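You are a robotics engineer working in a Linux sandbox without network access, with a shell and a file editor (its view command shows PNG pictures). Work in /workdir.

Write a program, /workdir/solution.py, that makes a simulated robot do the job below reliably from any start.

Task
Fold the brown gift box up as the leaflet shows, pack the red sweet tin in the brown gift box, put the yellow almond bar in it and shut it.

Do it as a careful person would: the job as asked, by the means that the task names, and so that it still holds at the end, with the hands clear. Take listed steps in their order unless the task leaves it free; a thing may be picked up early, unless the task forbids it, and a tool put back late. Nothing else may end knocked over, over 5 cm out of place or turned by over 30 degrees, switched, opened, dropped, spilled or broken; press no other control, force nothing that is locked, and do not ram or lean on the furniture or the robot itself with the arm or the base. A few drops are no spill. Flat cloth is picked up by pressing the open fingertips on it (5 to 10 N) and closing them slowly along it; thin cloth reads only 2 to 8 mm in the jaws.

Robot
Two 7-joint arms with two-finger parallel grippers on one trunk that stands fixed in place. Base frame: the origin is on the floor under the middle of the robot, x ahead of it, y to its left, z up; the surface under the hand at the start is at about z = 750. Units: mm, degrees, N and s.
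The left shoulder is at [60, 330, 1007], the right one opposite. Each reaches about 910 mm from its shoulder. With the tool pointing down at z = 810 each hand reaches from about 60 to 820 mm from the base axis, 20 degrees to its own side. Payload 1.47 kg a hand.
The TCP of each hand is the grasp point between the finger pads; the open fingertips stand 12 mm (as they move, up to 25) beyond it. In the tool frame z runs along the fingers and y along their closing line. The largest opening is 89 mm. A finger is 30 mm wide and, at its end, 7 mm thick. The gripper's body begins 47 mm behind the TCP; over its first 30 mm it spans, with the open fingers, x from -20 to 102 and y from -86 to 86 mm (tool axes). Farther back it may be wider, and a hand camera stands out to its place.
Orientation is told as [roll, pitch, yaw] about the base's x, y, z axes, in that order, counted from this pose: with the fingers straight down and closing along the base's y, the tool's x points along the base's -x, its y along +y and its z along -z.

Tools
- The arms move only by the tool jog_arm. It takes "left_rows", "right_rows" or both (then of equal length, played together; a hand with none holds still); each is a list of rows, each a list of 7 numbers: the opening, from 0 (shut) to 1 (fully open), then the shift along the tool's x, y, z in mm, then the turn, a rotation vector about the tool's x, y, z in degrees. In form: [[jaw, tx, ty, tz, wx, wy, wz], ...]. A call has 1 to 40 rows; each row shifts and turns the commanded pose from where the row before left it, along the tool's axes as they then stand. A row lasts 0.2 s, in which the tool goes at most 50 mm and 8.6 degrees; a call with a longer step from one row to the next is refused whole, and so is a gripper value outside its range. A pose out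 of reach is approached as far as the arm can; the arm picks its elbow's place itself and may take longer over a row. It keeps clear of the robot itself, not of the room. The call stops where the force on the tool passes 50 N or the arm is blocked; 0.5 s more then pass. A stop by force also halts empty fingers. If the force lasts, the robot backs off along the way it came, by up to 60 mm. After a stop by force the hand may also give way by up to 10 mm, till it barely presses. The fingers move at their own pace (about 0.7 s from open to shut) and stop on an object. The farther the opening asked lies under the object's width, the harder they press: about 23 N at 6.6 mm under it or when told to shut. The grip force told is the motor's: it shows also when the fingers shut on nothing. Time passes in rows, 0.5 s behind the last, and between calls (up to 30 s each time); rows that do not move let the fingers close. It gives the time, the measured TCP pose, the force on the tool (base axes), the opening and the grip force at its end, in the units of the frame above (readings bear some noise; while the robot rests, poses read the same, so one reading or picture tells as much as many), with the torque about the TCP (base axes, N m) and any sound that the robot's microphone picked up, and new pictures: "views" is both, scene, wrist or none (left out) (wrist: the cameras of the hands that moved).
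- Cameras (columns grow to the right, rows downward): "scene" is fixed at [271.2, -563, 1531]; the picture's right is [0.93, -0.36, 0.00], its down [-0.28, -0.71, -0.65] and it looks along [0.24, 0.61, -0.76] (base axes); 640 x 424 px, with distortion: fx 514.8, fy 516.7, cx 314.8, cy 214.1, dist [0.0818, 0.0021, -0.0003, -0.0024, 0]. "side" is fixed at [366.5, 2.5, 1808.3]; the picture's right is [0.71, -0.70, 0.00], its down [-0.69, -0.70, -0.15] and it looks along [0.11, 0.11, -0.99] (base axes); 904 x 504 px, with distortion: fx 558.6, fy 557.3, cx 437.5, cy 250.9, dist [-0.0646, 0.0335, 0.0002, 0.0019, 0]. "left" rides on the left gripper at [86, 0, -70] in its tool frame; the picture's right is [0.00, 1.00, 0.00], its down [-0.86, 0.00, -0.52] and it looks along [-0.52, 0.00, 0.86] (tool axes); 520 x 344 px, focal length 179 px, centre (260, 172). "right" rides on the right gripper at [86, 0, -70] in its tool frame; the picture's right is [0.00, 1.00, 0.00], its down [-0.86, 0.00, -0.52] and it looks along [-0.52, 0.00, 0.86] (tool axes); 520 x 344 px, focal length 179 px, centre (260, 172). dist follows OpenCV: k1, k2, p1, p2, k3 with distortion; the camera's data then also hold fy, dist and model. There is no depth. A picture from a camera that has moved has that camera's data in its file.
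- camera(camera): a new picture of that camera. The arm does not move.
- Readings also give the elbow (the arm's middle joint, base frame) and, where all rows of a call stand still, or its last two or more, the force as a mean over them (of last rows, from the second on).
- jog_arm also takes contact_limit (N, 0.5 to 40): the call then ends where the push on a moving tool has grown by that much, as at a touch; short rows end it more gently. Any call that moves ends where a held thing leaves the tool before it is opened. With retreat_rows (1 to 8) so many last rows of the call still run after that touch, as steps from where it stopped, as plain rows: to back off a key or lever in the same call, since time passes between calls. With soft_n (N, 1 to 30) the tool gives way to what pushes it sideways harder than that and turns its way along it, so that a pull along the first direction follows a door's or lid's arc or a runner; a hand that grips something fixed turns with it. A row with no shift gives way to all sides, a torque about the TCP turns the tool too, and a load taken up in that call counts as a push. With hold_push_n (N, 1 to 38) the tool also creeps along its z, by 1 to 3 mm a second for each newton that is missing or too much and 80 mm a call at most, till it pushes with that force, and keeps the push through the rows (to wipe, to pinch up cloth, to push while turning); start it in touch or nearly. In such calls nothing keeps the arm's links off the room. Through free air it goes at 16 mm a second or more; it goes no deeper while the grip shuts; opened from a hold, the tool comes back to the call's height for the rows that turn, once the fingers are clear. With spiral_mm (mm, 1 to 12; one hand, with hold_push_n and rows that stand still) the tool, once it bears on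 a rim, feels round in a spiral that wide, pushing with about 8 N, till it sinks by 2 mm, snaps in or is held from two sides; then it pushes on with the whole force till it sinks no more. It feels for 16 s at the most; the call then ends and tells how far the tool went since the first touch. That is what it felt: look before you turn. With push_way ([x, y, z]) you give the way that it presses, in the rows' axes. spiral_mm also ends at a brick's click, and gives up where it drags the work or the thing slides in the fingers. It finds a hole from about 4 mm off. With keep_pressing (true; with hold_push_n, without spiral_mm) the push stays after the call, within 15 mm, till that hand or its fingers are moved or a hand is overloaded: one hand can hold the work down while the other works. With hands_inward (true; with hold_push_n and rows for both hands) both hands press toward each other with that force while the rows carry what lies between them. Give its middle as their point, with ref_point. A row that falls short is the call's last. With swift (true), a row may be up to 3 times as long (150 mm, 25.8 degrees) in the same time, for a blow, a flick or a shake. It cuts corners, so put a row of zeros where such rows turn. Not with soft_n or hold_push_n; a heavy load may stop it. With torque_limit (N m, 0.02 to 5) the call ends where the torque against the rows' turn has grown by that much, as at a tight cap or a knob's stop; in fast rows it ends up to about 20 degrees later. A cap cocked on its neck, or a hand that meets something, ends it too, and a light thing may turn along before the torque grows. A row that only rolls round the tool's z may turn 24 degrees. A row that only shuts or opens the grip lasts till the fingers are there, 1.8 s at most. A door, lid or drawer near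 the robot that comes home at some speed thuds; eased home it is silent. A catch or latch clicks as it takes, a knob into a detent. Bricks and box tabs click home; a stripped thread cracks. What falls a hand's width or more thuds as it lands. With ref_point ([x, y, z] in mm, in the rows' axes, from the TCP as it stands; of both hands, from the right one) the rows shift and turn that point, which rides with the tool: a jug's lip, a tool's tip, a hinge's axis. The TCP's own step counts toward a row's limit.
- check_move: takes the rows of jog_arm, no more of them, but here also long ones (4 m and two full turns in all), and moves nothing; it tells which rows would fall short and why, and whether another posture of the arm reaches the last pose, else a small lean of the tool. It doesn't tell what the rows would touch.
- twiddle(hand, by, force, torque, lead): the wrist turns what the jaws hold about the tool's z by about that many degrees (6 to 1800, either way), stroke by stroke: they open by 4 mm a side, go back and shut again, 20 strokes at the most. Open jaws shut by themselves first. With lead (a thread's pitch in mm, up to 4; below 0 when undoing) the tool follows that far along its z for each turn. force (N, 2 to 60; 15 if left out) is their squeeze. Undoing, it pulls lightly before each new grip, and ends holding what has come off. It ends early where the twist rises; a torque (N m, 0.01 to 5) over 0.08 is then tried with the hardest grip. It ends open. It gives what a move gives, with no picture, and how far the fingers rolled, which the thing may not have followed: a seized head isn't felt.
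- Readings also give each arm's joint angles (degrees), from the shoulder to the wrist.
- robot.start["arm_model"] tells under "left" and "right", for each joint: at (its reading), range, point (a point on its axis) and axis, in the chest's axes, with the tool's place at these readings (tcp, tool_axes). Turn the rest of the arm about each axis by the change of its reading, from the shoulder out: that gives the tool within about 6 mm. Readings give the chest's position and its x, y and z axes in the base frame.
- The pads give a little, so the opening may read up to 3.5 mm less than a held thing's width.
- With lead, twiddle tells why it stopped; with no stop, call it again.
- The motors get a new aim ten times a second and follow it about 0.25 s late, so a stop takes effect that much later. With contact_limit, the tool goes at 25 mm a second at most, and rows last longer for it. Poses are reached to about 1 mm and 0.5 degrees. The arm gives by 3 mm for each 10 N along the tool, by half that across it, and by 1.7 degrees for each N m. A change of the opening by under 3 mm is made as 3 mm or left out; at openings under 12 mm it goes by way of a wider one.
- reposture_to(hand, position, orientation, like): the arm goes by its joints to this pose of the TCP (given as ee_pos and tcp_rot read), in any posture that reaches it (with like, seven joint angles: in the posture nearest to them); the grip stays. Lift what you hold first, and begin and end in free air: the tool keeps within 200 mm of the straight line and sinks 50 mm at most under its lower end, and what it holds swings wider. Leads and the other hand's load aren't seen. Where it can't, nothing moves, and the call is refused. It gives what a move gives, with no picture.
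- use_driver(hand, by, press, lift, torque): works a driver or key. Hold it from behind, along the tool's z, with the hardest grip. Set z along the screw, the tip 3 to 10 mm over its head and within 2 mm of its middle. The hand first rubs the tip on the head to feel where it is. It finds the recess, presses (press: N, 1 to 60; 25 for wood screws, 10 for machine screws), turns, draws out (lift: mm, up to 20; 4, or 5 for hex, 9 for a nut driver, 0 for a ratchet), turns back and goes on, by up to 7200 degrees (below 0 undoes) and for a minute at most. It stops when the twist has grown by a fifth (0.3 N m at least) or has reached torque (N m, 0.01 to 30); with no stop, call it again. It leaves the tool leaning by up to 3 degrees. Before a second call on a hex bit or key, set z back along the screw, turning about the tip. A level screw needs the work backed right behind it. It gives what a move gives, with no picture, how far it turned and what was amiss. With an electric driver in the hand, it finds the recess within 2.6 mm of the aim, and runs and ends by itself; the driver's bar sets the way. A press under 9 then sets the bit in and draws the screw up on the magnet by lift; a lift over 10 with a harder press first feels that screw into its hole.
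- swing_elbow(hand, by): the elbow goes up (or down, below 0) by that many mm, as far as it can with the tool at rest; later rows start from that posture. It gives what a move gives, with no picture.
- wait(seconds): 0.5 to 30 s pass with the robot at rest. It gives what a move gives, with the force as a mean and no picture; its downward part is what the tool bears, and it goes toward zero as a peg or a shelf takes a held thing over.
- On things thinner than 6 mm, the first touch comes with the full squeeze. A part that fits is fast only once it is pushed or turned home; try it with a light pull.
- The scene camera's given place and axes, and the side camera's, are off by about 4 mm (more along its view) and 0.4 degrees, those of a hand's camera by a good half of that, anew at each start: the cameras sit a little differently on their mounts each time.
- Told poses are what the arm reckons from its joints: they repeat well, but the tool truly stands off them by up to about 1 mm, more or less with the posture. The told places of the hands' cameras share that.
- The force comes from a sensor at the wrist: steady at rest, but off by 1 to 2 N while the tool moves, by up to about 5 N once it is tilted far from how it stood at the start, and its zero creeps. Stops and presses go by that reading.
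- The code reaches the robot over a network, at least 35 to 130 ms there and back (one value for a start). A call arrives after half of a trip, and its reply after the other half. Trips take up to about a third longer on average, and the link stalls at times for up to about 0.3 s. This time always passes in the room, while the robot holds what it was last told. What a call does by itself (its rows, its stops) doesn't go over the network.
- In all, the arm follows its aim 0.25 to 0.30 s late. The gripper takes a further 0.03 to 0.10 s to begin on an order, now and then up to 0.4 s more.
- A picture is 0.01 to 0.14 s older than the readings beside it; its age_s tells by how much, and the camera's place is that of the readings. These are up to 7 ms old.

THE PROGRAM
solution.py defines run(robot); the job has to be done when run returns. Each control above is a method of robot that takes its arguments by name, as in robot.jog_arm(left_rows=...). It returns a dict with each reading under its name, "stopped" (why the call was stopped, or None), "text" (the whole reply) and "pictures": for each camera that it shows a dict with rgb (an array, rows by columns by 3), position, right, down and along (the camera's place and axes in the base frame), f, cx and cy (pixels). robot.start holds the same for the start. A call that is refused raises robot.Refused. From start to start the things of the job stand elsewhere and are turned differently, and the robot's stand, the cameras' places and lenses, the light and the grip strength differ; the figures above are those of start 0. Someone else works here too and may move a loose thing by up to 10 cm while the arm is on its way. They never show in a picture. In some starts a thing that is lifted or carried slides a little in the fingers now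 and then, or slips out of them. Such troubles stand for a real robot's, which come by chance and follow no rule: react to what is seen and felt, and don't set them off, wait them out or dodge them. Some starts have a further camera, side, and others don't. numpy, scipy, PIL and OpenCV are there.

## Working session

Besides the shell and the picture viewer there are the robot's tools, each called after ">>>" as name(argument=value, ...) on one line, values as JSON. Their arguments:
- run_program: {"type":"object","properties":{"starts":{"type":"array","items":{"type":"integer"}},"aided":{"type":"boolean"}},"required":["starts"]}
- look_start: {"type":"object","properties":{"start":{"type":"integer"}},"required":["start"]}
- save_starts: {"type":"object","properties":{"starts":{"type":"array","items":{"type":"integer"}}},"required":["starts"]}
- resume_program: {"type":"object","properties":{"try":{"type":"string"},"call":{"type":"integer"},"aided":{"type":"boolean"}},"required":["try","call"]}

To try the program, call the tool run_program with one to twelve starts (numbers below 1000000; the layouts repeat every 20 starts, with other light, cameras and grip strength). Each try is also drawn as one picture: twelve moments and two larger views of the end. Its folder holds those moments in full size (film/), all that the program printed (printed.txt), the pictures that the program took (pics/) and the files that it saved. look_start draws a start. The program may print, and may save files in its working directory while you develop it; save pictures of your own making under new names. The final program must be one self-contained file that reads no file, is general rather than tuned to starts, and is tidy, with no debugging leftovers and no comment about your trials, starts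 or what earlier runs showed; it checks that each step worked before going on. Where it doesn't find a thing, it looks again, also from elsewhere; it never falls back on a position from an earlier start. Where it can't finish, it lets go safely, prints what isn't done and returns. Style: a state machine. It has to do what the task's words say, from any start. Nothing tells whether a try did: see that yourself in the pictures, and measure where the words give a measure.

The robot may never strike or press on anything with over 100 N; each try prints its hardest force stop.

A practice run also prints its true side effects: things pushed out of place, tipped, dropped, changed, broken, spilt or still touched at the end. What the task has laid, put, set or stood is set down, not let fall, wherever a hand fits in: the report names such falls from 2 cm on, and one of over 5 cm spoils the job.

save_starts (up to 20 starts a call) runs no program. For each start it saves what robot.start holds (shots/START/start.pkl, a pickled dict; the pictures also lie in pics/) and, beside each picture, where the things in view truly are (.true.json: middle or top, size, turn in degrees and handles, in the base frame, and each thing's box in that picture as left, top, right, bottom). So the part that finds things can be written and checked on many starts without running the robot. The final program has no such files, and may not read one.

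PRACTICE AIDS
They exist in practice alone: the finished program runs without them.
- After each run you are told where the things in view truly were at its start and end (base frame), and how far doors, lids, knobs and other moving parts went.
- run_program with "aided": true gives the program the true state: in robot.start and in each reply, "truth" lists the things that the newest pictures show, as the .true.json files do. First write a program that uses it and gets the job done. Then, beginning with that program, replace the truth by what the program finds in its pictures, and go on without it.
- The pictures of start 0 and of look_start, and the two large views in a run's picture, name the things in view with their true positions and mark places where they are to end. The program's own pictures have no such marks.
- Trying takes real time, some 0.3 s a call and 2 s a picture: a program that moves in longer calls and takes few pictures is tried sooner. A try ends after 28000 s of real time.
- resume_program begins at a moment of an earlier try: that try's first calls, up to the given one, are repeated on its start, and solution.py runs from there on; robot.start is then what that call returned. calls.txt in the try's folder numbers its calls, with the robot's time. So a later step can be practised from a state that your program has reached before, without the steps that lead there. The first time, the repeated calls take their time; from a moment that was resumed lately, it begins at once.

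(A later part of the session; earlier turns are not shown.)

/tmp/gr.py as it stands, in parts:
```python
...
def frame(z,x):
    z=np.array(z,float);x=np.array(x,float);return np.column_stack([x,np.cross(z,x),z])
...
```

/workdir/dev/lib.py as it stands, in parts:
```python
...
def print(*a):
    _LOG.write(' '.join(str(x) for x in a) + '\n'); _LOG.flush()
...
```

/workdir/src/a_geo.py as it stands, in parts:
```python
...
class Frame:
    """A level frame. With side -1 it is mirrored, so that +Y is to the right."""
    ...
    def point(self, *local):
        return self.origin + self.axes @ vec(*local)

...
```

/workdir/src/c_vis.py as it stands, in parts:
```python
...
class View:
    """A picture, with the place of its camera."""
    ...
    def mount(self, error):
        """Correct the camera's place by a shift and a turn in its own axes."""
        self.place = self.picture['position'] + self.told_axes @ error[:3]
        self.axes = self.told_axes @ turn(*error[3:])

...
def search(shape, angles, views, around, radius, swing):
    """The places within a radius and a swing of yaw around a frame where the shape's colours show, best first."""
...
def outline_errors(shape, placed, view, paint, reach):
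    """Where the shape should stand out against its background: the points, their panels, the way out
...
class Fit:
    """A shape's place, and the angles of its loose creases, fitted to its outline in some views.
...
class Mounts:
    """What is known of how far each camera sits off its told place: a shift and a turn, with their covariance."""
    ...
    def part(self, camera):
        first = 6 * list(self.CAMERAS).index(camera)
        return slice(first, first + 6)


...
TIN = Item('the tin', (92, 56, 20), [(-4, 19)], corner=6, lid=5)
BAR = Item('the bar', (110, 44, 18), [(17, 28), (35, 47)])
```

```bash
cd /workdir && cat src/d_job.py
```

```text
# ---------------------------------------------------------------- poses
# Each is given in the frame of the hand's own side of the box.

EDGE_OF_TIP = (16, 0)

# Places (Y, Z) of the inner and the outer fingertip that roll a side flap over its ears.
OVER_THE_TOP = ((84, 112, 84.1, 111.9), (80, 111, 95, 98), (77, 110, 108, 84), (74, 108, 118, 71),
                (65, 101, 112, 66), (59, 93, 108, 61), (55, 83, 104, 57))
GATHER_AGAIN = ((135, 125, 180, 70), (105, 92, 152, 40), (85, 95, 130, 43), (70, 98, 115, 48),
                (58, 95, 101, 50), (55, 83, 101, 52))
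DOWN_THE_INSIDE = ((54, 72, 101, 52), (54, 64, 100, 48), (53, 54, 100, 43), (53, 45, 100, 38),
                   (56, 35, 100, 31), (62, 25, 100, 25), (67, 19, 100, 19), (72, 15, 100, 15))


def parked(side, yaw, opening=0):
    """Clear of the box, with room for the camera to swing round."""
    return side.pose((-30, 290, 170), (0, 10), yaw, opening)


def front_grip(side, opening=0, up=0, roll=0, out=0, wall=90):
    """Holding the front wall from above; `out` draws the fingers back along themselves."""
    pose = side.pose((-64 - opening / 6, 30 + out * sin(30), 35 + up + out * cos(30)), (0, 30 + roll), 270, opening)
    return side.swung(pose, (-64, 0, 1.5), 0, wall - 90, 0)


def flap_pose(side, crease, flat, inward, angle, radius, lean, yaw):
    """The closed fingertips against the outer face of a flap that is folded by this angle."""
    along = cos(angle) * flat + sin(angle) * inward
    outward = sin(angle) * flat - cos(angle) * inward
    normal = attitude(side.pose((0, 0, 0), lean, yaw)).T @ side.axes @ outward
    spot = -np.clip(normal[:2] * 3, -1, 1) * (16, 7 * side.side)
    return side.pose(crease + radius * along + 1.5 * outward, lean, yaw, 0, spot)


def straddle(side, inner, outer):
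    """The fingertips at two places (Y, Z) on either side of a side wall."""
    span = vec(*outer) - inner
    lean = math.degrees(math.atan2(-span[1], span[0]))
    return side.pose((-3, *(inner + span / 2)), (0, lean), 0, np.hypot(*span))


def item_grip(frame, item, x=0, y=0, z=0, opening=0):
    """Holding an item across its width, when the middle of its underside is at this place."""
    return shifted(frame.pose((x - 10, y, z + 10), (-15, 0), 0, item.width), opening=opening)


def side_wall(side, outer, top, inner):
    return {('outer', side): outer, ('top', side): top, ('inner', side): inner}


# ---------------------------------------------------------------- the job

class Job:
    """The states of the job. Each returns the state that follows it. A step's first state looks
    whether the step is done, and the step's last state leads back to it."""

    def __init__(self, robot):
        self.arms, self.eyes = Arms(robot), Eyes(robot)
        self.box, self.edge, self.angles = None, None, {}
        self.side, self.holder, self.looked_after = 1, None, robot.start
        self.eared, self.walled, self.to_pack = [], [], [TIN, BAR]
        self.spot = self.packed_side = None

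    # ------------------------------------------------------------ looking

    def sides(self):
        """The box's frame for the hand on the side being worked on, and for the other hand."""
        near = self.box.toward(self.side)
        return near, near.opposite

    def take_pictures(self):
        if self.looked_after is not self.arms.reading:
            self.eyes.look()
            self.looked_after = self.arms.reading

    def look(self, *rivals):
        """Update the box's place. Each rival gives other angles that some creases may have, and these get measured."""
        self.take_pictures()
        outcomes = [self.angles] + [{**self.angles, **rival} for rival in rivals]
        fit = self.eyes.find_box(self.box, 120, 12, outcomes)
        if not fit:
            raise Trouble('the box is not to be seen')
        self.box = fit.frame
        self.angles.update({name: fit.angles[name] for rival in rivals for name in rival})
        return self.sides()

    def measure(self, crease, *guesses):
        """The angle of a crease, which is either as expected or folded less, near one of the guesses."""
        expected = self.angles.setdefault(crease, 0)
        self.look(*[{crease: guess} for guess in guesses if guess < expected + 10])
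        return self.angles[crease]

    def seek(self, name, find):
        """What `find` makes of the pictures; where it finds nothing, the hands look from elsewhere."""
        for viewpoint in (None, (380, 200, 320), (330, 420, 280), (520, 330, 300)):
            if viewpoint:
                self.clear_hands()
                self.arms.fly({hand: [Frame(0, 0, 0, s).pose(viewpoint)] for hand, s in SIDE.items()}, rest=1)
            self.take_pictures()
            found = find()
            if found:
                return found
        raise Trouble(f'{name} is not to be found')

    # ------------------------------------------------------------ moves that several states use

    def by_parking(self, side, yaw, opening=0):
        """A way to the parking place. An arm whose joints have wound up is first brought back to its usual posture."""
        arms, joints = self.arms, self.arms.reading[side.hand + '_joint angles']

        def unturned():
            return parked(side, (arms.aim[side.hand][5] - side.yaw) * side.side, opening)

        if joints[5] < 0 or joints[0] > 145 or joints[2] < -140:
            arms.go(side, unturned(), side.moved(unturned(), 0, 60, 130))
            arms.reposture(side.hand, side.point(-30, 350, 330))
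        return [unturned(), parked(side, yaw, opening)]

    def hold_front_wall(self, near_way):
        """The far hand takes hold of the front wall, unless it has it, while the near one goes its way."""
        arms, (near, far) = self.arms, self.sides()
        if self.holder == far.side:
            arms.fly({near.hand: near_way(near)})
            return
        self.leave_front_wall()
        arms.fly({near.hand: near_way(near), far.hand: self.by_parking(far, 270, 70) + [front_grip(far, 70, out=130)]}, rest=1)
        near, far = self.look()
        arms.fly({far.hand: [front_grip(far, 70, out=100), front_grip(far, 70)], near.hand: near_way(near)[-1:]}, rest=1)
        arms.go(far, front_grip(far, 35), front_grip(far), rest=3)
        self.holder, self.angles['front'] = far.side, 90
        if not 1.5 < arms.opening(far.hand) < 8:
            raise Trouble('the front wall is not in the fingers')

    def leave_front_wall(self):
        if self.holder:
            side, self.holder = self.box.toward(self.holder), None
            self.arms.go(side, front_grip(side, 30))
            self.arms.go(side, front_grip(side, 30, out=60), front_grip(side, 30, out=130))

    def bear_down(self, side, end, spot, goal, force):
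        """Lean on an over-folded wall, which gives way slowly, until it is down to the goal angle."""
        last = 0
        for _ in range(15):
            self.arms.press(side, force, (-0.3 * end, 0, -0.95), rest=3)
            x, _, z = self.arms.fingertip(side, spot)
            radius = math.hypot(64 - end * x, z - 1.5)
            angle = 180 - math.degrees(math.asin((z - 1.5) / radius) - math.asin(1.5 / radius))
            if angle > goal or goal - 4 < angle < last + 0.3:
                return
            last = angle

    def clear_hands(self):
        """Let go of everything safely, draw the hands back along their fingers, and park them."""
        if not self.box:
            return
        arms, self.holder = self.arms, None
        for side in self.sides():
            pose = arms.measured(side.hand)
            if arms.carrying and side.side == self.side:
                self.put_back()
            elif pose[6] < arms.opening(side.hand) - 1.5:
                arms.go(side, shifted(pose, opening=min(FULL_OPENING, arms.opening(side.hand) + 16)))
            pose = arms.measured(side.hand)
            _, y, z = arms.fingertip(side)
            if y < 270 and z < 260 or z < 100:
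                pose = shifted(pose, attitude(pose) @ vec(0, 0, -110))
                arms.go(side, pose, side.moved(pose, 0, max(0, 290 - side.local(pose[:3])[1]), 0), step=25)
            arms.fly({side.hand: self.by_parking(side, 0)})

    def recover(self):
        self.clear_hands()
        if self.box:
            self.box = self.seek('the box', lambda: self.eyes.find_box(self.box, 200, 48, [self.angles])).frame

    # ------------------------------------------------------------ finding the blank and bringing it to the edge

    def survey(self):
        for hand, s in SIDE.items():
            if self.arms.reading[hand + '_joint angles'][6] > 0:
                self.arms.reposture(hand, (400, 220 * s, 1080))
        self.box = self.seek('the box', lambda: self.eyes.find_box(Frame(550, 0, 0), 250, 60, [{}])).frame
        self.edge = self.seek("the table's edge", lambda: self.eyes.table_edge(self.box.origin))
        return self.check_front

    def pull_to_edge(self):
        """Push the blank by its side flaps until its front wall stands out over the table's edge."""
        arms, seen = self.arms, self.box

        def behind(frame, hand, x, z):
            pose = frame.toward(SIDE[hand]).pose((x, 195, z), (-10, 0), 0, 0, EDGE_OF_TIP)
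            pose[5] = 0
            return pose

        arms.fly({hand: [behind(self.box, hand, 60, 110)] for hand in SIDE}, rest=1)
        self.look()
        if self.box.distance(seen) > 15:
            return self.pull_to_edge
        x, y, _ = self.edge.local(self.box.origin)
        goal = self.edge.at(min(x, 88), y, 0)
        arms.fly({hand: [behind(self.box, hand, 76, 25)] for hand in SIDE}, rest=1)
        arms.move({hand: [behind(self.box, hand, 76, 3)] for hand in SIDE}, step=12)
        arms.move({hand: [arms.aim[hand]] for hand in SIDE}, rest=2, hold_push_n=3)
        arms.move({hand: [np.r_[behind(goal, hand, 60, 0)[:2], arms.aim[hand][2:]]] for hand in SIDE}, step=14, hold_push_n=3)
        arms.move({hand: [shifted(arms.aim[hand], (6, 0, 10)), shifted(arms.aim[hand], (6, 0, 45))] for hand in SIDE})
        self.box = goal
        return self.check_front

    # ------------------------------------------------------------ front and back wall

    def check_front(self):
        if self.measure('front', 0, 35) > 55:
            return self.check_back
        self.side = -1 if self.box.origin[1] > 0 else 1
        overhangs = self.edge.local(self.box.origin)[0] < 97 and abs(self.box.yaw - self.edge.yaw) < 5
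        return self.raise_front if overhangs else self.pull_to_edge

    def raise_front(self):
        """Hook the front wall from below and fold it far over, since it springs back."""
        arms, (near, far) = self.arms, self.sides()
        hold = far.pose((25, 40, 3), (20, 0), 180, 71, EDGE_OF_TIP)

        def hook(x, z, lean=35):
            return near.pose((x, 45, z), (-lean, 0), 180, 0, EDGE_OF_TIP)

        def arc(angle, radius=50, lean=35):
            return hook(-64 - radius * cos(angle) - 1.5 * sin(angle), 1.5 + radius * sin(angle) - 1.5 * cos(angle), lean)

        arms.fly({near.hand: [near.pose((-20, 220, 150), yaw=90), near.pose((-110, 200, 150), (-15, 0), 180)],
                  far.hand: [far.pose((40, 150, 110), (5, 0), 90, 71), far.moved(hold, 0, 0, 60), far.moved(hold, 0, 0, 20)]},
                 rest=1)
        arms.go(far, far.moved(hold, 0, 0, 2))
        arms.press(far, 26, rest=3)
        if self.look()[0].distance(near) > 12:
            raise Trouble('the blank has moved')
        arms.fly({near.hand: [hook(-150, 60), hook(-140, 5), hook(-135, -25)]})
        arms.go(near, hook(-112, -25), hook(-112, 10), *map(arc, (30, 50, 70, 90, 105, 120)), arc(135, 52, 30), arc(146, 52, 20))
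        self.bear_down(near, -1, EDGE_OF_TIP, 147, 15)
        arms.go(near, arc(125, 56))
        arms.go(near, arc(105, 56), arc(85, 56), near.moved(arc(65, 56), 0, 0, 20), near.moved(arc(65, 56), 0, 60, 80))
        arms.back_off(far, 0, 0, 40)
        self.angles['front'] = 75
        return self.check_front

    def check_back(self):
        if self.measure('back', 0, 35, 70) < 84:
            return self.raise_back
        self.side = -self.side
        return self.check_ears

    def raise_back(self):
        """Get a finger under the lid's wing and swing the lid up; then fold the back wall far over."""
        arms, (near, far) = self.arms, self.sides()

        def grip(z, opening=0, roll=0):
            return far.pose((-64 - 3 * (opening > 0), 20, z), (0, roll), 90, opening)

        def under_wing(angle, y=113, behind=None):
            behind = angle / 4.5 if behind is None else behind
            radius = np.interp(angle, (25, 45), (135, 155))
            at = (64 + radius * cos(angle) + behind * sin(angle), y, radius * sin(angle) - behind * cos(angle))
            return near.pose(at, (0, 65), 90, 0, EDGE_OF_TIP)

        def on_wall(angle, radius=52, y=50, lean=(18, 20)):
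            at = (64 + radius * cos(angle) + 1.5 * sin(angle), y, 1.5 + radius * sin(angle) - 1.5 * cos(angle))
            return near.pose(at, lean, 90, 0, (0, 7))

        def hold_down(*way):
            arms.fly({far.hand: [*way[:-1], far.moved(way[-1], 0, 0, 20)]}, rest=1)
            arms.go(far, far.moved(way[-1], 0, 0, 2))
            arms.press(far, 30, rest=3)

        arms.fly({near.hand: [near.pose((-60, 230, 150), (0, 10), 150), near.pose((150, 220, 120), (0, 40), 90), under_wing(25, 190, 0)],
                  far.hand: [far.pose((0, 40, 110), (5, 0), 140, 71), grip(90, 53)]})
        if self.angles['back'] < 25:
            arms.fly({far.hand: [grip(35, 53)]}, rest=1)
            arms.go(far, grip(35))
            arms.fly({near.hand: [under_wing(17, 190, 0)], far.hand: [grip(115, 0, 10)]}, rest=1)
            arms.go(near, under_wing(17, behind=0))
            arms.go(far, grip(35))
            arms.go(far, grip(35, 44))
        else:
            arms.go(near, under_wing(17, 190, 0), under_wing(17, behind=0))
        on_floor = far.pose((-15, 25, 3), opening=FULL_OPENING)
        hold_down(grip(100, 44), far.moved(on_floor, 0, 0, 90), on_floor)
        arms.go(near, *map(under_wing, (28, 40, 52, 64, 76, 88, 100, 85, 70, 55, 40)))
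        arms.back_off(far, 0, 0, 70)
        hold_down(far.pose((-10, 190, 80), (0, 20), 20, FULL_OPENING), far.pose((0, 200, 3), (0, 45), 90, FULL_OPENING, (-16, 0)))
        self.angles['back'], self.angles['wing', near.side] = max(36, self.angles['back']), 9
        if self.measure('back', 0, 36) < 25:
            raise Trouble('the back wall did not come up')

        near, far = self.sides()
        down_the_lid = [on_wall(105, 120, 100, (22, 50)), on_wall(112, 90, 75, (25, 35)), on_wall(120)]
        arms.go(near, *map(under_wing, (52, 64, 76, 88, 100)), *down_the_lid)
        arms.go(near, on_wall(135, 55, lean=(12, 12)), on_wall(150, 55, lean=(12, 12)), step=10)
        self.bear_down(near, 1, (0, 7), 159, 33)
        arms.wait(1)
        arms.go(near, on_wall(125))
        self.angles.update({'back': 95, 'front': 62, ('back ear', 1): -39, ('back ear', -1): -39})
< truncated lines 302-347 >
...100, 80, 55)], near.moved(ear(near, 1, 55), 0, 70, 25))
        return self.check_ears

    # ------------------------------------------------------------ side walls

    def check_side(self):
        s = self.side
        if ('outer', s) not in self.angles:
            return self.raise_side
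        if s not in self.walled:
            self.look(side_wall(s, 0, 0, 0), side_wall(s, 35, 5, 5), side_wall(s, 51, 43, 50), side_wall(s, 90, 90, 90))
            if self.angles['top', s] < 25:
                return self.raise_side
            if self.angles['outer', s] < 80:
                return self.gather_side
            self.walled.append(s)
        self.angles.update({**side_wall(s, 90, 90, 90), ('front ear', s): 90, ('back ear', s): 90, 'back': 88})
        if -s in self.walled:
            return self.check_lid_flaps
        self.side = -s
        return self.check_side

    def raise_side(self):
        """Tip the box, get a finger under the side flap and swing it up."""
        arms, first = self.arms, not self.walled

        def under(side, y, z, lean=60, yaw=90, x=-25):
            return side.pose((x, y, z), (0, lean), yaw, 0, (16 * sin(yaw), -7 * cos(yaw)))

        def arc(angle, *how):
            return under(near, 97.7 + 112 * cos(angle) + 1.5 * sin(angle), 1.5 + 112 * sin(angle) - 1.5 * cos(angle), *how)

        def way_in(side):
            parking = self.by_parking(side, 90)
            return ([under(side, 250, 110, 50, 45)] if self.holder == -side.side else parking) + [under(side, 265, 60)]

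        self.hold_front_wall(way_in)
        near, far = self.sides()
        arms.go(far, front_grip(far, up=33, roll=12), rest=1)
        arms.go(near, under(near, 250, 52), under(near, 205, 50))
        arms.go(far, front_grip(far, up=1, wall=80 if first else 90))
        arms.press(far, 12)
        self.angles.update(side_wall(near.side, 18, 7, 6), front=80 if first else 90)
        near, far = self.look(side_wall(near.side, 0, 0, 0))
        if self.angles['outer', near.side] < 10:
            raise Trouble('the finger is not under the side flap')
        arms.go(near, arc(40), arc(55, 55, 80), arc(70, 50, 45), arc(85, 45, 10, -15), arc(97, 45, 0, -10))
        arms.go(far, front_grip(far, wall=88 if first else 90))
        self.angles.update(side_wall(near.side, 90, 7, 6), front=88)
        self.roll_side(OVER_THE_TOP, 5)
        return self.seat_side

    def gather_side(self):
        """Catch a side flap that was rolled and has sprung open."""
        first = GATHER_AGAIN[0]
        self.hold_front_wall(lambda side: self.by_parking(side, 0, 70) + [side.moved(straddle(side, first[:2], first[2:]), 0, 50, 40)])
        self.roll_side(GATHER_AGAIN, 8)
        return self.seat_side

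    def roll_side(self, places, step):
        near, _ = self.look()
        self.angles.update(side_wall(near.side, 51, 43, 50))
        self.arms.go(near, *[straddle(near, p[:2], p[2:]) for p in places + DOWN_THE_INSIDE], step=step, swing=4)

    def seat_side(self):
        """Squeeze the rolled wall, then press its top with the palm until its two tabs click into the floor."""
        arms, (near, _), clicks = self.arms, self.sides(), self.arms.clicks

        def astride(z, opening, x=-3, lean=0):
            return near.pose((x, 94.5, z), (-lean, 0), 0, opening)

        for height in (19, 21, 23, 23, 23):
            gap = max(10, arms.opening(near.hand) - 8)
            arms.go(near, shifted(straddle(near, (99.2 - gap, height), (99.2, height)), opening=0), rest=3)
            if arms.opening(near.hand) < 12:
                break
        else:
            raise Trouble('a side wall would not roll in')
        arms.go(near, astride(20, 14), astride(20, 14), astride(28, 14, 20, 33))
        arms.press(near, 8)
        for force in (26, 30, 34):
            if arms.clicks < clicks + 2:
                arms.jaws(near, 0, rest=1)
                arms.press(near, force, rest=4)
                arms.jaws(near, 14, rest=1)
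        arms.back_off(near, 0, 0, 4)
        arms.press(near, 24, rest=4)
        arms.go(near, astride(40, 24, 10, 25), astride(90, 24, -10, 15))
        if arms.clicks < clicks + 2:
            raise Trouble('a side wall did not click home')
        self.walled.append(near.side)
        return self.check_side

    # ------------------------------------------------------------ the lid's flaps

    def check_lid_flaps(self):
        self.leave_front_wall()
        tuck, wings = self.measure('tuck', 0, 30), [self.measure(('wing', s), 5, 50) for s in (1, -1)]
        return self.fold_lid_flaps if tuck < 45 or min(wings) < 85 else self.check_packed

    def fold_lid_flaps(self):
        """One hand holds the lid while the other folds the tuck flap; then each folds a wing flat and pinches it."""
        arms, (near, far) = self.arms, self.sides()

        def on_lid(opening, out=0):
            return near.pose((64, 68 + out * sin(55), 148 + out * cos(55)), (0, 55), 90, opening)

        def tuck(angle):
            return flap_pose(far, vec(64, -25, 189), vec(0, 0, 1), vec(-1, 0, 0), angle, 45, (0, 25), 0)

        def wing(side, angle, out=0):
            clear = 1.5 + 3.5 * abs(cos(angle))
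            at = (64 - 35 * sin(angle) + clear * cos(angle), 87 + 35 * cos(angle) + clear * sin(angle) + out, 145 + out / 2)
            return side.pose(at, (0, 60), 90, 44, (16, 25.5))

        def on_wing(side, opening, out=0):
            return side.pose((61, 57 + out, 145 + out / 2), (0, 60), 90, opening, EDGE_OF_TIP)

        def crease_wing(side):
            arms.go(side, *[wing(side, a) for a in range(-45, 136, 15)], step=20)
            arms.go(side, on_wing(side, 25), on_wing(side, 0), rest=3)
            self.angles['wing', side.side] = 100

        way_out = [near.pose((-20, 150, 150), (-10, 10), 0, 24)] if arms.fingertip(near)[1] < 150 else []
        arms.fly({near.hand: way_out + [parked(near, 45, 44), on_lid(44, 150), on_lid(44, 20)],
                  far.hand: self.by_parking(far, 0) + [far.moved(tuck(-30), 0, 200, 70), far.moved(tuck(-30), 0, 0, 50)]})
        arms.go(near, on_lid(44), on_lid(0), rest=3)
        if not 1.5 < arms.opening(near.hand) < 12:
            raise Trouble('the lid is not in the fingers')
        arms.go(far, *map(tuck, (-30, 0, 25, 50, 70, 90, 110, 125)), rest=2)
        self.angles['tuck'] = 62
        arms.go(far, *map(tuck, (100, 75, 50)))
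        arms.fly({far.hand: [far.moved(tuck(50), 0, 60, 50), far.pose((60, 190, 260), (0, 35), 45, 44),
                             wing(far, -45, 90), wing(far, -45, 20)]})
        crease_wing(far)
        arms.go(near, on_lid(44), rest=1)
        arms.fly({near.hand: [on_lid(44, 100), wing(near, -45, 70), wing(near, -45, 20)]})
        crease_wing(near)
        arms.wait(3)
        arms.move({side.hand: [on_wing(side, 44), on_wing(side, 44), on_wing(side, 44, 40)] for side in (near, far)})
        arms.fly({side.hand: [on_wing(side, 44, 100), parked(side, 90, 44), parked(side, 0, 44)] for side in (near, far)}, rest=1)
        return self.check_lid_flaps

    # ------------------------------------------------------------ packing

    def check_packed(self):
        self.look()
        while self.to_pack:
            item = self.to_pack[0]
            self.spot = self.seek(item.name, lambda: self.eyes.find_item(item, self.box, 480))
            x, y, _ = self.box.local(self.spot.origin)
            self.side = 1 if y > 0 else -1
            if abs(x) > 62 or abs(y) > 89:
                return self.pick_up
            self.packed_side = self.side
            self.to_pack.pop(0)
        return self.check_shut

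    def facing(self, spot):
        """The item's frame, turned so that the wrist can reach it and its camera keeps clear of the box."""
        near, _ = self.sides()
        yaw = (spot.yaw * near.side + 30) % 180 - 30
        frames = [Frame(*spot.origin[:2], turned * near.side, near.side) for turned in (yaw, yaw + 180)]
        clear = [frame for frame in frames if (np.abs(near.local(frame.point(-125, 0, 0))[:2]) > (95, 125)).any()]
        return (clear + frames)[0]

    def pick_up(self):
        """Come down over the item, looking at it on the way, and take it."""
        arms, item, (near, _) = self.arms, self.to_pack[0], self.sides()
        wide, self.spot = item.width + 26, self.facing(self.spot)
        arms.fly({near.hand: [parked(near, (self.spot.yaw - near.yaw) * near.side, wide)]})
        for height in (110, 35):
            arms.fly({near.hand: [item_grip(self.spot, item, z=height, opening=wide)]}, rest=1)
            self.eyes.look(near.hand)
            seen = self.eyes.find_item(item, self.spot, 20, 12)
            if not seen or seen.distance(self.spot) > height / 3:
                raise Trouble(f'{item.name} is no longer where it was')
            self.spot = Frame(*seen.origin[:2], seen.yaw, near.side)
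        arms.go(near, item_grip(self.spot, item, z=25, opening=wide))
        if not arms.go(near, item_grip(self.spot, item, opening=wide), contact_limit=8):
            raise Trouble(f'the fingers met something beside {item.name}')
        arms.jaws(near, 0)
        if abs(arms.opening(near.hand) - item.width) > 5:
            raise Trouble(f'{item.name} is not in the fingers')
        arms.carrying = True
        return self.put_in

    def put_in(self):
        """Carry the item low to the box, see how it sits in the fingers, and set it down inside."""
        arms, item, (near, _) = self.arms, self.to_pack[0], self.sides()
        x, y = (8, 16) if item is TIN else (2, -23 * self.packed_side * near.side)

        def at(*place, opening=0):
            return item_grip(near, item, *place, opening=opening)

        beside = Frame(*near.point(-10, 290, 0)[:2], self.spot.yaw, near.side)
        arms.go(near, item_grip(self.spot, item, z=25), item_grip(beside, item, z=25), at(-30, 240, 25),
                at(-55, 170, 45), at(-55, 150, 75), at(-55, y, 75), at(x - 10, y, 75), rest=1)
        near, _ = self.look()
        held = near.at(*arms.fingertip(near) + (10, 0, -10))
        self.eyes.look(near.hand)
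        seen = self.eyes.find_item(item, held, 30, 6)
        slid = held.local(seen.origin)[0] if seen else math.inf
        if abs(slid) > 18 or abs(arms.opening(near.hand) - item.width) > 5:
            raise Trouble(f'{item.name} has slid in the fingers')
        x -= slid
        arms.go(near, at(x - 6, y, 66))
        arms.go(near, at(x - 3, y, 50), at(x, y, 30), at(x, y, -1), contact_limit=4)
        if arms.fingertip(near)[2] > 45:
            raise Trouble(f'{item.name} met the rim of the box')
        arms.carrying = False
        arms.jaws(near, item.width + 7)
        if item is TIN:
            self.push_aside(at(x, y, 25, opening=item.width + 7), at(x, 0, 28))
        else:
            arms.go(near, at(x, y, 25, opening=item.width + 7), at(-60, y, 90, opening=item.width + 7))
        arms.fly({near.hand: [near.pose((-80, 150, 130), (-10, 5)), parked(near, 0)]}, rest=1)
        return self.check_packed

    def push_aside(self, *way):
        """Slide the tin toward the near wall, to make room for the bar."""
        near, _ = self.sides()

        def pusher(y, z, x=4):
            return near.pose((x, y, z), (-15, 0), 0, 0, (0, 7))

        self.arms.go(near, *way, pusher(-22, 36), pusher(-22, 16))
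        self.arms.go(near, pusher(17, 16), step=12)
        self.arms.go(near, pusher(5, 20), pusher(5, 60, -16), pusher(5, 95, -66))

    def put_back(self):
        """Set the carried item down where it was taken from, unless it has left the fingers."""
        arms, item, (near, _) = self.arms, self.to_pack[0], self.sides()
        arms.carrying = False
        if arms.opening(near.hand) > item.width - 5:
            _, y, z = arms.fingertip(near)
            if y < 170:
                arms.go(near, item_grip(near, item, -10, y, 85), item_grip(near, item, -60, y, 90), item_grip(near, item, -60, 240, 90))
            arms.go(near, item_grip(Frame(*near.point(-10, 290, 0)[:2], self.spot.yaw, near.side), item, z=45),
                    item_grip(self.spot, item, z=35))
            arms.go(near, item_grip(self.spot, item, z=-1), contact_limit=4)
            arms.jaws(near, item.width + 26)

    # ------------------------------------------------------------ shutting

    def check_shut(self):
        if self.angles.setdefault('lid', 0):
            self.look(*[{'lid': lid, 'tuck': tuck} for lid, tuck in ((0, 62), (25, 65), (50, 70), (70, 102))])
        return self.shut if self.angles['lid'] < 80 else None

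    def shut(self):
        """Bring the lid down by its corner, with the tuck flap bent in so that it passes behind the front wall."""
        self.side = 1 if self.box.origin[1] > 0 else -1
        arms, (near, far), lid = self.arms, self.sides(), self.angles['lid']

        def faces(lid, tuck):
            """Points (X, Z) on the outside of the lid and of the tuck flap, near the crease between them."""
            crease = vec(64, 64.5) + 124.5 * vec(-sin(lid), cos(lid))
            return (crease + 26 * vec(sin(lid), -cos(lid)) + 1.5 * vec(cos(lid), sin(lid)),
                    crease + 33 * vec(-sin(lid + tuck), cos(lid + tuck)) + 1.5 * vec(cos(lid + tuck), sin(lid + tuck)))

        def corner(lid, tuck):
            rear, front = faces(lid, tuck)
            lean, opening = math.degrees(math.atan2(*(rear - front)[::-1])), np.hypot(*(rear - front))
            return near.pose((front[0], 0, front[1]), (min(-8, -lean), 0), 90, opening, (0, opening / 2))

        def on_lid(lid, lean):
            rear = faces(lid, 90)[0]
            return near.pose((rear[0], 0, rear[1]), (lean, 0), 90, 40, (0, -20))

        hold, start = far.pose((-20, 94, 66), (0, 58), 0, 0, (0, 7)), corner(lid, 45)
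        arms.fly({far.hand: [far.moved(hold, 0, 80, 50), far.moved(hold, 0, 0, 15)],
                  near.hand: [near.pose((-30, 180, 265), (-10, 0), 60, 50), near.moved(start, -5, 0, 35), near.moved(start, 0, 0, 15)]},
                 rest=1)
        arms.go(far, hold)
        arms.press(far, 25)
        closing = ((5, 70), (15, 85), (28, 98), (42, 106), (55, 112), (62, 114), (69, 114))
        arms.go(near, *[corner(*angles) for angles in closing if angles[0] > lid], step=20)
        arms.go(near, on_lid(70, -20), on_lid(72, 0))
        arms.go(far, far.moved(arms.measured(far.hand), 0, 0, 8), far.moved(arms.measured(far.hand), 0, 50, 30))
        self.angles.update(lid=70, tuck=102)
        if self.measure('tuck', 75) < 93:
            raise Trouble('the tuck flap is not behind the front wall')
        arms.go(near, on_lid(80, 10), on_lid(89, 10), step=12)
        arms.press(near, 10, rest=4)
        self.angles.update(lid=90, tuck=90)
        arms.back_off(near, 0, 0, 60)
        arms.fly({near.hand: [parked(near, 90, 40), parked(near, 0, 40)], far.hand: [parked(far, 0)]})
        arms.wait(3)
        return self.check_shut
```

```bash
cd /workdir && sed -n 296,352p src/d_job.py; cat src/stest.py; ls runs/040_start100 runs/040_start117 | head -120; nproc
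```

```text
        arms.go(near, *map(under_wing, (52, 64, 76, 88, 100)), *down_the_lid)
        arms.go(near, on_wall(135, 55, lean=(12, 12)), on_wall(150, 55, lean=(12, 12)), step=10)
        self.bear_down(near, 1, (0, 7), 159, 33)
        arms.wait(1)
        arms.go(near, on_wall(125))
        self.angles.update({'back': 95, 'front': 62, ('back ear', 1): -39, ('back ear', -1): -39})
        arms.fly({near.hand: down_the_lid[1::-1] + [under_wing(95), under_wing(80), under_wing(78, 210)]})
        arms.back_off(far, 0, 0, 60)
        return self.check_back

    # ------------------------------------------------------------ ears

    def check_ears(self):
        if min(self.measure(('front ear', self.side), -5, 40), self.measure(('back ear', self.side), -39, 0, 40)) < 65:
            return self.fold_ears
        self.eared.append(self.side)
        if -self.side in self.eared:
            return self.check_side
        self.side = -self.side
        return self.check_ears

    def fold_ears(self):
        arms = self.arms

        def ear(side, end, angle):
            late = np.interp(angle * end, (0, 70), (0, 1))
            radius = np.interp(angle, (60, 90, 105, 125, 160), (40, 30, 22, 23, 36))
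            lean = np.interp(angle, (80, 130), (55, 45)) if end > 0 else 47
            return flap_pose(side, vec(64 * end, 94.5, 24.5), vec(0, 1, 0), vec(-end, 0, 0), angle, radius,
                             (-18 * late, lean), 13 * late)

        def behind(side, end, x, y=0, z=0):
            return side.moved(ear(side, end, 0), end * x, y, z)

        self.hold_front_wall(lambda side: self.by_parking(side, 0) + [behind(side, -1, 30, 110, 60)])
        near, far = self.sides()
        inward = vec(min(self.edge.origin[0] + 145, 470) - self.box.origin[0], 0, 0)
        if inward[0] > 10:
            arms.go(far, shifted(front_grip(far, up=2), inward), shifted(front_grip(far), inward), step=20)
            self.box = self.box.at(*self.box.axes.T @ inward)
        near, far = self.look()
        if self.angles['front ear', near.side] < 65:
            arms.fly({near.hand: [behind(near, -1, 30, 60, 20)]})
            arms.go(near, behind(near, -1, 25), *[ear(near, -1, a) for a in (*range(0, 141, 20), 155, 168)], rest=2)
            self.angles['front ear', near.side] = 88
            arms.go(near, *[ear(near, -1, a) for a in (140, 120, 100, 80, 60)])
        arms.fly({near.hand: [near.moved(ear(near, -1, 60), 0, 70, 40), behind(near, 1, 0, 100, 50),
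                              behind(near, 1, 70, 90, 30), behind(near, 1, 70, 40, 5)]})
        arms.go(near, behind(near, 1, 65, -18), behind(near, 1, 30, -10),
                *[ear(near, 1, a) for a in (*range(0, 141, 20), 152, 163)], rest=8)
        self.angles['back ear', near.side], self.angles['back'] = 85, 82
        arms.go(near, *[ear(near, 1, a) for a in (140, 120, 100, 80, 55)], near.moved(ear(near, 1, 55), 0, 70, 25))
        return self.check_ears

    # ------------------------------------------------------------ side walls

    def check_side(self):
"""offline test of the finders on the saved starts"""
import sys, pickle, json, time, os
exec(open('/workdir/src/a_geo.py').read()); exec(open('/workdir/src/c_vis.py').read()); exec(open('/workdir/src/c_eyes.py').read())
np.set_printoptions(precision=1, suppress=True, linewidth=200)
class R: pass
for s in range(20):
    r = R(); r.start = pickle.load(open(f'/workdir/shots/{s}/start.pkl', 'rb'))
    T = {t['name']: t for c in ('scene', 'side', 'left', 'right') if os.path.exists(f'/workdir/shots/{s}/pics/000_{c}.true.json') for t in json.load(open(f'/workdir/shots/{s}/pics/000_{c}.true.json'))['things']}
    eyes = Eyes(r); out = f'{s}'
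    for item, name in ((TIN, 'red sweet tin'), (BAR, 'yellow almond bar')):
        t = T[name]; good, bad = [], []
        for view in eyes.views:
            for start in islice(search(item, item.angles, [view], Frame(550, 0, 0), 500, 90), 3):
                g = Fit(item, [view], start, item.angles, {}, eyes.mounts)
                e = np.r_[g.frame.origin[:2] - t["centre"][:2], (g.frame.yaw - t["yaw"] + 90) % 180 - 90]
                if np.abs(e[:2]).max() < 25: good.append(f'{view.camera[:2]}{e.round().astype(int)}{g.matched}/{g.expected}')
                else: bad.append((g.score, f'{view.camera[:2]}{g.frame.origin[:2].astype(int)}{g.matched}/{g.expected}'))
        out += ' | ' + ' '.join(good) + ' BAD ' + (max(bad)[1] if bad else '')
    print(re.sub(r' +', ' ', out), flush=True)
runs/040_start100:
calls.txt
film
film.png
item191.pkl
item194.pkl
item200.pkl
item203.pkl
item205.pkl
item212.pkl
item215.pkl
item221.pkl
item224.pkl
joints.txt
log.txt
look000.pkl
look005.pkl
look014.pkl
look021.pkl
look032.pkl
look051.pkl
look066.pkl
look071.pkl
look078.pkl
look088.pkl
look095.pkl
look101.pkl
look111.pkl
look120.pkl
look126.pkl
look143.pkl
look153.pkl
look159.pkl
look173.pkl
look191.pkl
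look200.pkl
look212.pkl
look221.pkl
pics
printed.txt
solution.py
state000.pkl
state010.pkl
state014.pkl
state028.pkl
state032.pkl
state062.pkl
state066.pkl
state084.pkl
state088.pkl
state107.pkl
state111.pkl
state127.pkl
state136.pkl
state161.pkl
state167.pkl
state173.pkl
state187.pkl
state191.pkl
state194.pkl
state200.pkl
state205.pkl
state212.pkl
state215.pkl
state221.pkl

runs/040_start117:
calls.txt
film
film.png
joints.txt
log.txt
look000.pkl
look005.pkl
look014.pkl
look021.pkl
look032.pkl
look051.pkl
look066.pkl
look071.pkl
look077.pkl
look087.pkl
look094.pkl
look100.pkl
look110.pkl
look115.pkl
look125.pkl
look130.pkl
look140.pkl
look145.pkl
look155.pkl
look160.pkl
look170.pkl
look175.pkl
pics
printed.txt
solution.py
state000.pkl
state010.pkl
state014.pkl
state028.pkl
state032.pkl
state062.pkl
state066.pkl
state083.pkl
state087.pkl
state106.pkl
state110.pkl
state121.pkl
state125.pkl
state136.pkl
state140.pkl
state151.pkl
state155.pkl
state166.pkl
state170.pkl
2
```

```bash
cd /workdir && cat > src/itest.py <<'EOF'
"""offline test of the item finder on saved looks"""
import sys, pickle, glob, os
exec(open('/workdir/src/a_geo.py').read()); exec(open('/workdir/src/c_vis.py').read()); exec(open('/workdir/src/c_eyes.py').read())
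np.set_printoptions(precision=1, suppress=True, linewidth=200)
for f in sorted(glob.glob(sys.argv[1])):
    d = pickle.load(open(f, 'rb'))
    if len(d['pics']) > 1: continue
    mounts = Mounts(*d['mounts']); (cam, pic), = d['pics'].items()
    view = View(cam, pic, d['whites'].get(cam)); view.mount(mounts.errors[mounts.part(cam)])
    around = Frame(d['around'][0], d['around'][1], d['around'][3], z=d['around'][2])
    T = d['truth']; ds = {n: np.hypot(*(np.array(T[n]['centre'][:2]) - around.origin[:2])) for n in ('red sweet tin', 'yellow almond bar')}
    name = min(ds, key=ds.get); item = TIN if 'tin' in name else BAR; t = T[name]
    out = f'{f[-20:]} {item.name} h={view.place[2]-around.origin[2]:.0f} z={around.origin[2]:.0f}'
    starts = list(islice(search(item, item.angles, [view], around, 20, 12), 3))
    for start in starts + [around]:
        g = Fit(item, [view], start, item.angles, {}, mounts)
        e = np.r_[g.frame.origin[:2] - t["centre"][:2], (g.frame.yaw - t["yaw"] + 90) % 180 - 90]
        out += f' {e}{g.matched}/{g.expected}'
    print(re.sub(r' +', ' ', out), flush=True)
EOF
python3 src/itest.py 'runs/040_start*/item*.pkl'
```

```text
start100/item194.pkl the tin h=188 z=750 [ 0. -0.4 1.4]27/52 [ 0. -0.4 1.4]27/52
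start100/item203.pkl the tin h=188 z=750 [-0.1 -0.3 1.6]29/52 [-0.1 -0.2 1.5]29/52
start100/item205.pkl the tin h=112 z=750 [ 0. -1.2 0.4]27/52 [ 0. -1.2 0.5]27/52
start100/item215.pkl the tin h=187 z=750 [0.2 0.1 1. ]27/52 [0.2 0.1 1. ]27/52
start100/item224.pkl the tin h=187 z=750 [ 0.7 -0.1 0.9]26/52 [ 0.7 -0.1 0.9]26/52
start103/item191.pkl the tin h=187 z=750 [-2. 0.2 1.1]34/52 [-2. 0.2 0.9]34/52
start103/item193.pkl the tin h=112 z=750 [-2.3 -0.6 0.1]34/52 [-2.3 -0.6 0.1]34/52
start103/item202.pkl the tin h=79 z=824 [-0.6 -0.5 -0.1]25/39 [-0.6 -0.5 -0.1]25/39
start103/item216.pkl the bar h=185 z=750 [ 1.2 -0.3 0.2]116/118 [ 1.2 -0.3 0.2]116/118
start103/item218.pkl the bar h=110 z=750 [ 1.1 -0.5 0.1]115/115 [ 1.1 -0.5 0.1]115/115
start103/item227.pkl the bar h=74 z=825 [-0.4 0.9 -0.4]70/108 [-0.4 0.9 -0.4]70/108
start104/item197.pkl the tin h=183 z=750 [-1.6 -0.3 0.7]36/52 [-1.6 -0.3 0.7]36/52
start104/item199.pkl the tin h=109 z=750 [-2.6 -1.8 0.7]32/52 [-2.6 -1.7 0.7]32/52
start104/item208.pkl the tin h=75 z=824 [ -1.7 -10.1 -0.2]24/42 [-1.5 -1. 0.5]27/43
start104/item222.pkl the bar h=189 z=750 [0.1 1.6 0.4]116/118 [0.1 1.6 0.5]116/118
start104/item224.pkl the bar h=115 z=750 [0.3 0.8 0.6]116/116 [0.3 0.8 0.6]116/116
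start104/item233.pkl the bar h=79 z=826 [-1.6 0.2 0.3]70/112 [-1.6 0.2 0.3]70/112
start105/item196.pkl the tin h=186 z=750 [-0.7 -1.1 -0.7]38/52 [-1. -1.1 0. ]39/52
start105/item198.pkl the tin h=111 z=750 [-2.2 -1.2 -0.1]34/52 [-2.1 -1.2 -0.3]34/52
start105/item207.pkl the tin h=76 z=825 [-1.2 2.8 -8.9]20/46 [-0.9 -0.8 -0.1]27/37
start105/item221.pkl the bar h=190 z=750 [ 0.9 -0.5 0.7]114/118 [ 0.9 -0.5 0.7]114/118
start105/item223.pkl the bar h=114 z=750 [ 1.6 -0.6 0.7]116/116 [ 1.6 -0.6 0.7]116/116
start105/item232.pkl the bar h=80 z=824 [0.2 0.1 0.4]71/112 [0.2 0.1 0.4]71/112
start106/item214.pkl the tin h=183 z=750 [-0.4 -0.3 2.6]27/52 [-0.4 -0.3 2.6]27/52
start106/item223.pkl the tin h=182 z=750 [-0.6 0.1 3.2]27/52 [-0.6 0.1 3.3]27/52
start106/item232.pkl the tin h=182 z=750 [-0. 0.5 2.1]25/52 [-0. 0.5 2.1]25/52
start107/item196.pkl the tin h=186 z=750 [-0.8 0. -0.5]52/52 [-0.9 0. -0.5]52/52
start107/item198.pkl the tin h=110 z=750 [-1.4 -0.2 -0.5]45/52 [-1.4 -0.2 -0.5]45/52
start107/item207.pkl the tin h=76 z=825 [-2.4 0.4 0.2]27/38 [-2.3 0.5 -0.2]28/37
start107/item221.pkl the bar h=182 z=750 [0.5 1.5 0.6]116/118 [0.5 1.4 0.6]116/118
start107/item223.pkl the bar h=107 z=750 [0.7 1.5 0.6]114/114 [0.7 1.5 0.6]114/114
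start107/item232.pkl the bar h=72 z=826 [-1.5 1. -0. ]72/110 [-1.5 0.9 -0. ]72/110
start109/item275.pkl the tin h=191 z=750 [ 0.9 0.2 -0.3]16/52 [ 0.8 0.1 -0.1]15/52
start109/item284.pkl the tin h=191 z=750 [ 1.2 -0.8 -0.9]17/52 [ 1. -0.8 -0.6]18/52
start109/item293.pkl the tin h=190 z=750 [ 1.5 -0.3 -0.4]15/52 [ 1.5 -0.3 -0.5]15/52
start110/item192.pkl the tin h=183 z=750 [-0.3 0.7 1.4]33/52 [-0.3 0.7 1.4]33/52
start110/item194.pkl the tin h=106 z=750 [-0.5 -0.4 -0. ]30/52 [-0.5 -0.4 -0.1]30/52
start110/item203.pkl the tin h=74 z=825 [-1.9 -1.9 -0.6]30/40 [-1.9 -1.9 -0.6]30/40
start110/item217.pkl the bar h=186 z=750 [ 0.7 -0.5 0.2]117/118 [ 0.7 -0.5 0.2]117/118
start110/item219.pkl the bar h=110 z=750 [ 0.6 -0.5 0.2]115/115 [ 0.6 -0.5 0.2]115/115
start110/item228.pkl the bar h=76 z=825 [-1.1 0.2 0.4]66/110 [-1.1 0.2 0.4]66/110
start112/item207.pkl the tin h=188 z=750 [-0.2 0.9 0.4]43/52 [-0.2 0.9 0.4]43/52
start112/item209.pkl the tin h=113 z=750 [-0.9 0.4 -0.1]36/52 [-0.9 0.4 -0.1]36/52
start112/item218.pkl the tin h=78 z=824 [-1.6 -4.7 9.9]18/46 [-0.7 0.4 -0.4]30/40
start112/item232.pkl the bar h=189 z=750 [ 0.1 0.5 -0.1]116/118 [ 0.1 0.5 -0.1]116/118
start112/item234.pkl the bar h=113 z=750 [ 0.6 -0.5 -0.1]111/115 [ 0.6 -0.5 -0.1]111/115
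start112/item243.pkl the bar h=77 z=826 [0. 0.5 0.4]69/110 [0. 0.5 0.4]69/112
start116/item199.pkl the tin h=186 z=750 [-0.7 -0.3 1.7]33/52 [-0.7 -0.3 1.7]33/52
start116/item201.pkl the tin h=111 z=750 [-1.1 -1.1 0.3]31/52 [-1.1 -1.1 0.3]31/52
start116/item210.pkl the tin h=77 z=825 [-2.1 -0.8 0.1]24/37 [-2.1 -0.9 -0.2]24/37
start116/item224.pkl the tin h=186 z=750 [-0.8 -0.7 2.3]32/52 [-0.8 -0.7 2.3]32/52
start116/item226.pkl the tin h=112 z=750 [-1. -1. 0.6]31/52 [-1. -1. 0.6]31/52
start116/item235.pkl the tin h=77 z=825 [-2.9 -1.9 -0.5]19/41 [-2.8 -1.5 0.1]24/41
start116/item249.pkl the bar h=187 z=750 [ 0.8 -0.6 0. ]114/118 [ 0.8 -0.6 0. ]114/118
start116/item251.pkl the bar h=113 z=750 [ 0.3 -0.6 0. ]116/116 [ 0.3 -0.6 -0. ]116/116
start116/item260.pkl the bar h=77 z=826 [-1.7 -0. 0.1]64/106 [-1.7 -0. 0.1]64/106
start118/item191.pkl the tin h=189 z=750 [ 0.7 0.1 -1.6]25/52 [ 0.7 0.1 -1.6]25/52
start118/item200.pkl the tin h=188 z=750 [ 2.1 0.3 -3.9]24/52 [ 2.1 0.3 -3.9]24/52
start118/item209.pkl the tin h=187 z=750 [ 2.2 0.7 -3.4]24/52 [ 2.1 0.7 -3.1]24/52
start118/item218.pkl the tin h=188 z=750 [ 3.1 1.1 -5. ]26/52 [ 2.7 0.9 -4.3]26/52
```

```bash
cd /workdir && cat > w/iov.py <<'EOF'
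import sys, pickle, glob, os
exec(open('/workdir/src/a_geo.py').read()); exec(open('/workdir/src/c_vis.py').read()); exec(open('/workdir/src/c_eyes.py').read())
from PIL import Image
tiles = []
for f in sys.argv[1:]:
    d = pickle.load(open(f, 'rb')); mounts = Mounts(*d['mounts']); (cam, pic), = d['pics'].items()
    view = View(cam, pic, d['whites'].get(cam)); view.mount(mounts.errors[mounts.part(cam)])
    t = d['truth']['red sweet tin']; print(t)
    fr = Frame(t['centre'][0], t['centre'][1], t['yaw'], z=d['around'][2])
    def px(P):
        l = (P - view.place) @ view.axes; return l[..., :2] / l[..., 2:] * pic['f'] + (pic['cx'], pic['cy'])
    c = px(fr.point(0, 0, 15)); half = 70 if view.place[2] - fr.origin[2] > 150 else 140; K = 420 // (2 * half) if half < 100 else 1.5
    x0, y0 = int(c[0] - half), int(c[1] - half)
    paint = view.paint(TIN.hues); pm = np.stack([np.where(np.isnan(paint), 0.5, paint) * 255] * 3, -1).astype(np.uint8)
    col = []
    for im in (pic['rgb'], pm):
        M = np.float32([[K, 0, -x0 * K + (K - 1) / 2], [0, K, -y0 * K + (K - 1) / 2]]); big = cv2.warpAffine(np.ascontiguousarray(im), M, (420, 420))
        placed = TIN.placed(fr, {}); pts, names, pixel, err = outline_errors(TIN, placed, view, paint, 4)
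        for p, e in zip(px(pts), err):
            cv2.circle(big, tuple(((p - (x0, y0)) * K).astype(int)), 2, (0, 255, 0) if abs(e) < 2 else (0, 0, 255) if np.isnan(e) else (255, 0, 255), -1)
        col.append(big)
    tiles.append(np.vstack(col))
Image.fromarray(np.hstack(tiles)).save('/workdir/w/iov.png')
EOF
python3 w/iov.py runs/040_start100/item194.pkl runs/040_start109/item275.pkl runs/040_start118/item200.pkl runs/040_start100/item205.pkl
```

```text
{'name': 'red sweet tin', 'centre': [487.0, 353.0, 760.0], 'size': [92.0, 56.0, 20.0], 'yaw': -94.0, 'tilt': 0, 'foot_top_z': [750.0, 770.0], 'n': 194}
{'name': 'red sweet tin', 'centre': [544.0, 300.0, 760.0], 'size': [92.0, 56.0, 20.0], 'yaw': -79.0, 'tilt': 0, 'foot_top_z': [750.0, 770.0], 'n': 275}
{'name': 'red sweet tin', 'centre': [544.0, 311.0, 760.0], 'size': [92.0, 56.0, 20.0], 'yaw': -77.0, 'tilt': 0, 'foot_top_z': [750.0, 770.0], 'n': 200}
{'name': 'red sweet tin', 'centre': [487.0, 353.0, 760.0], 'size': [92.0, 56.0, 20.0], 'yaw': -94.0, 'tilt': 0, 'foot_top_z': [750.0, 770.0], 'n': 205}
```

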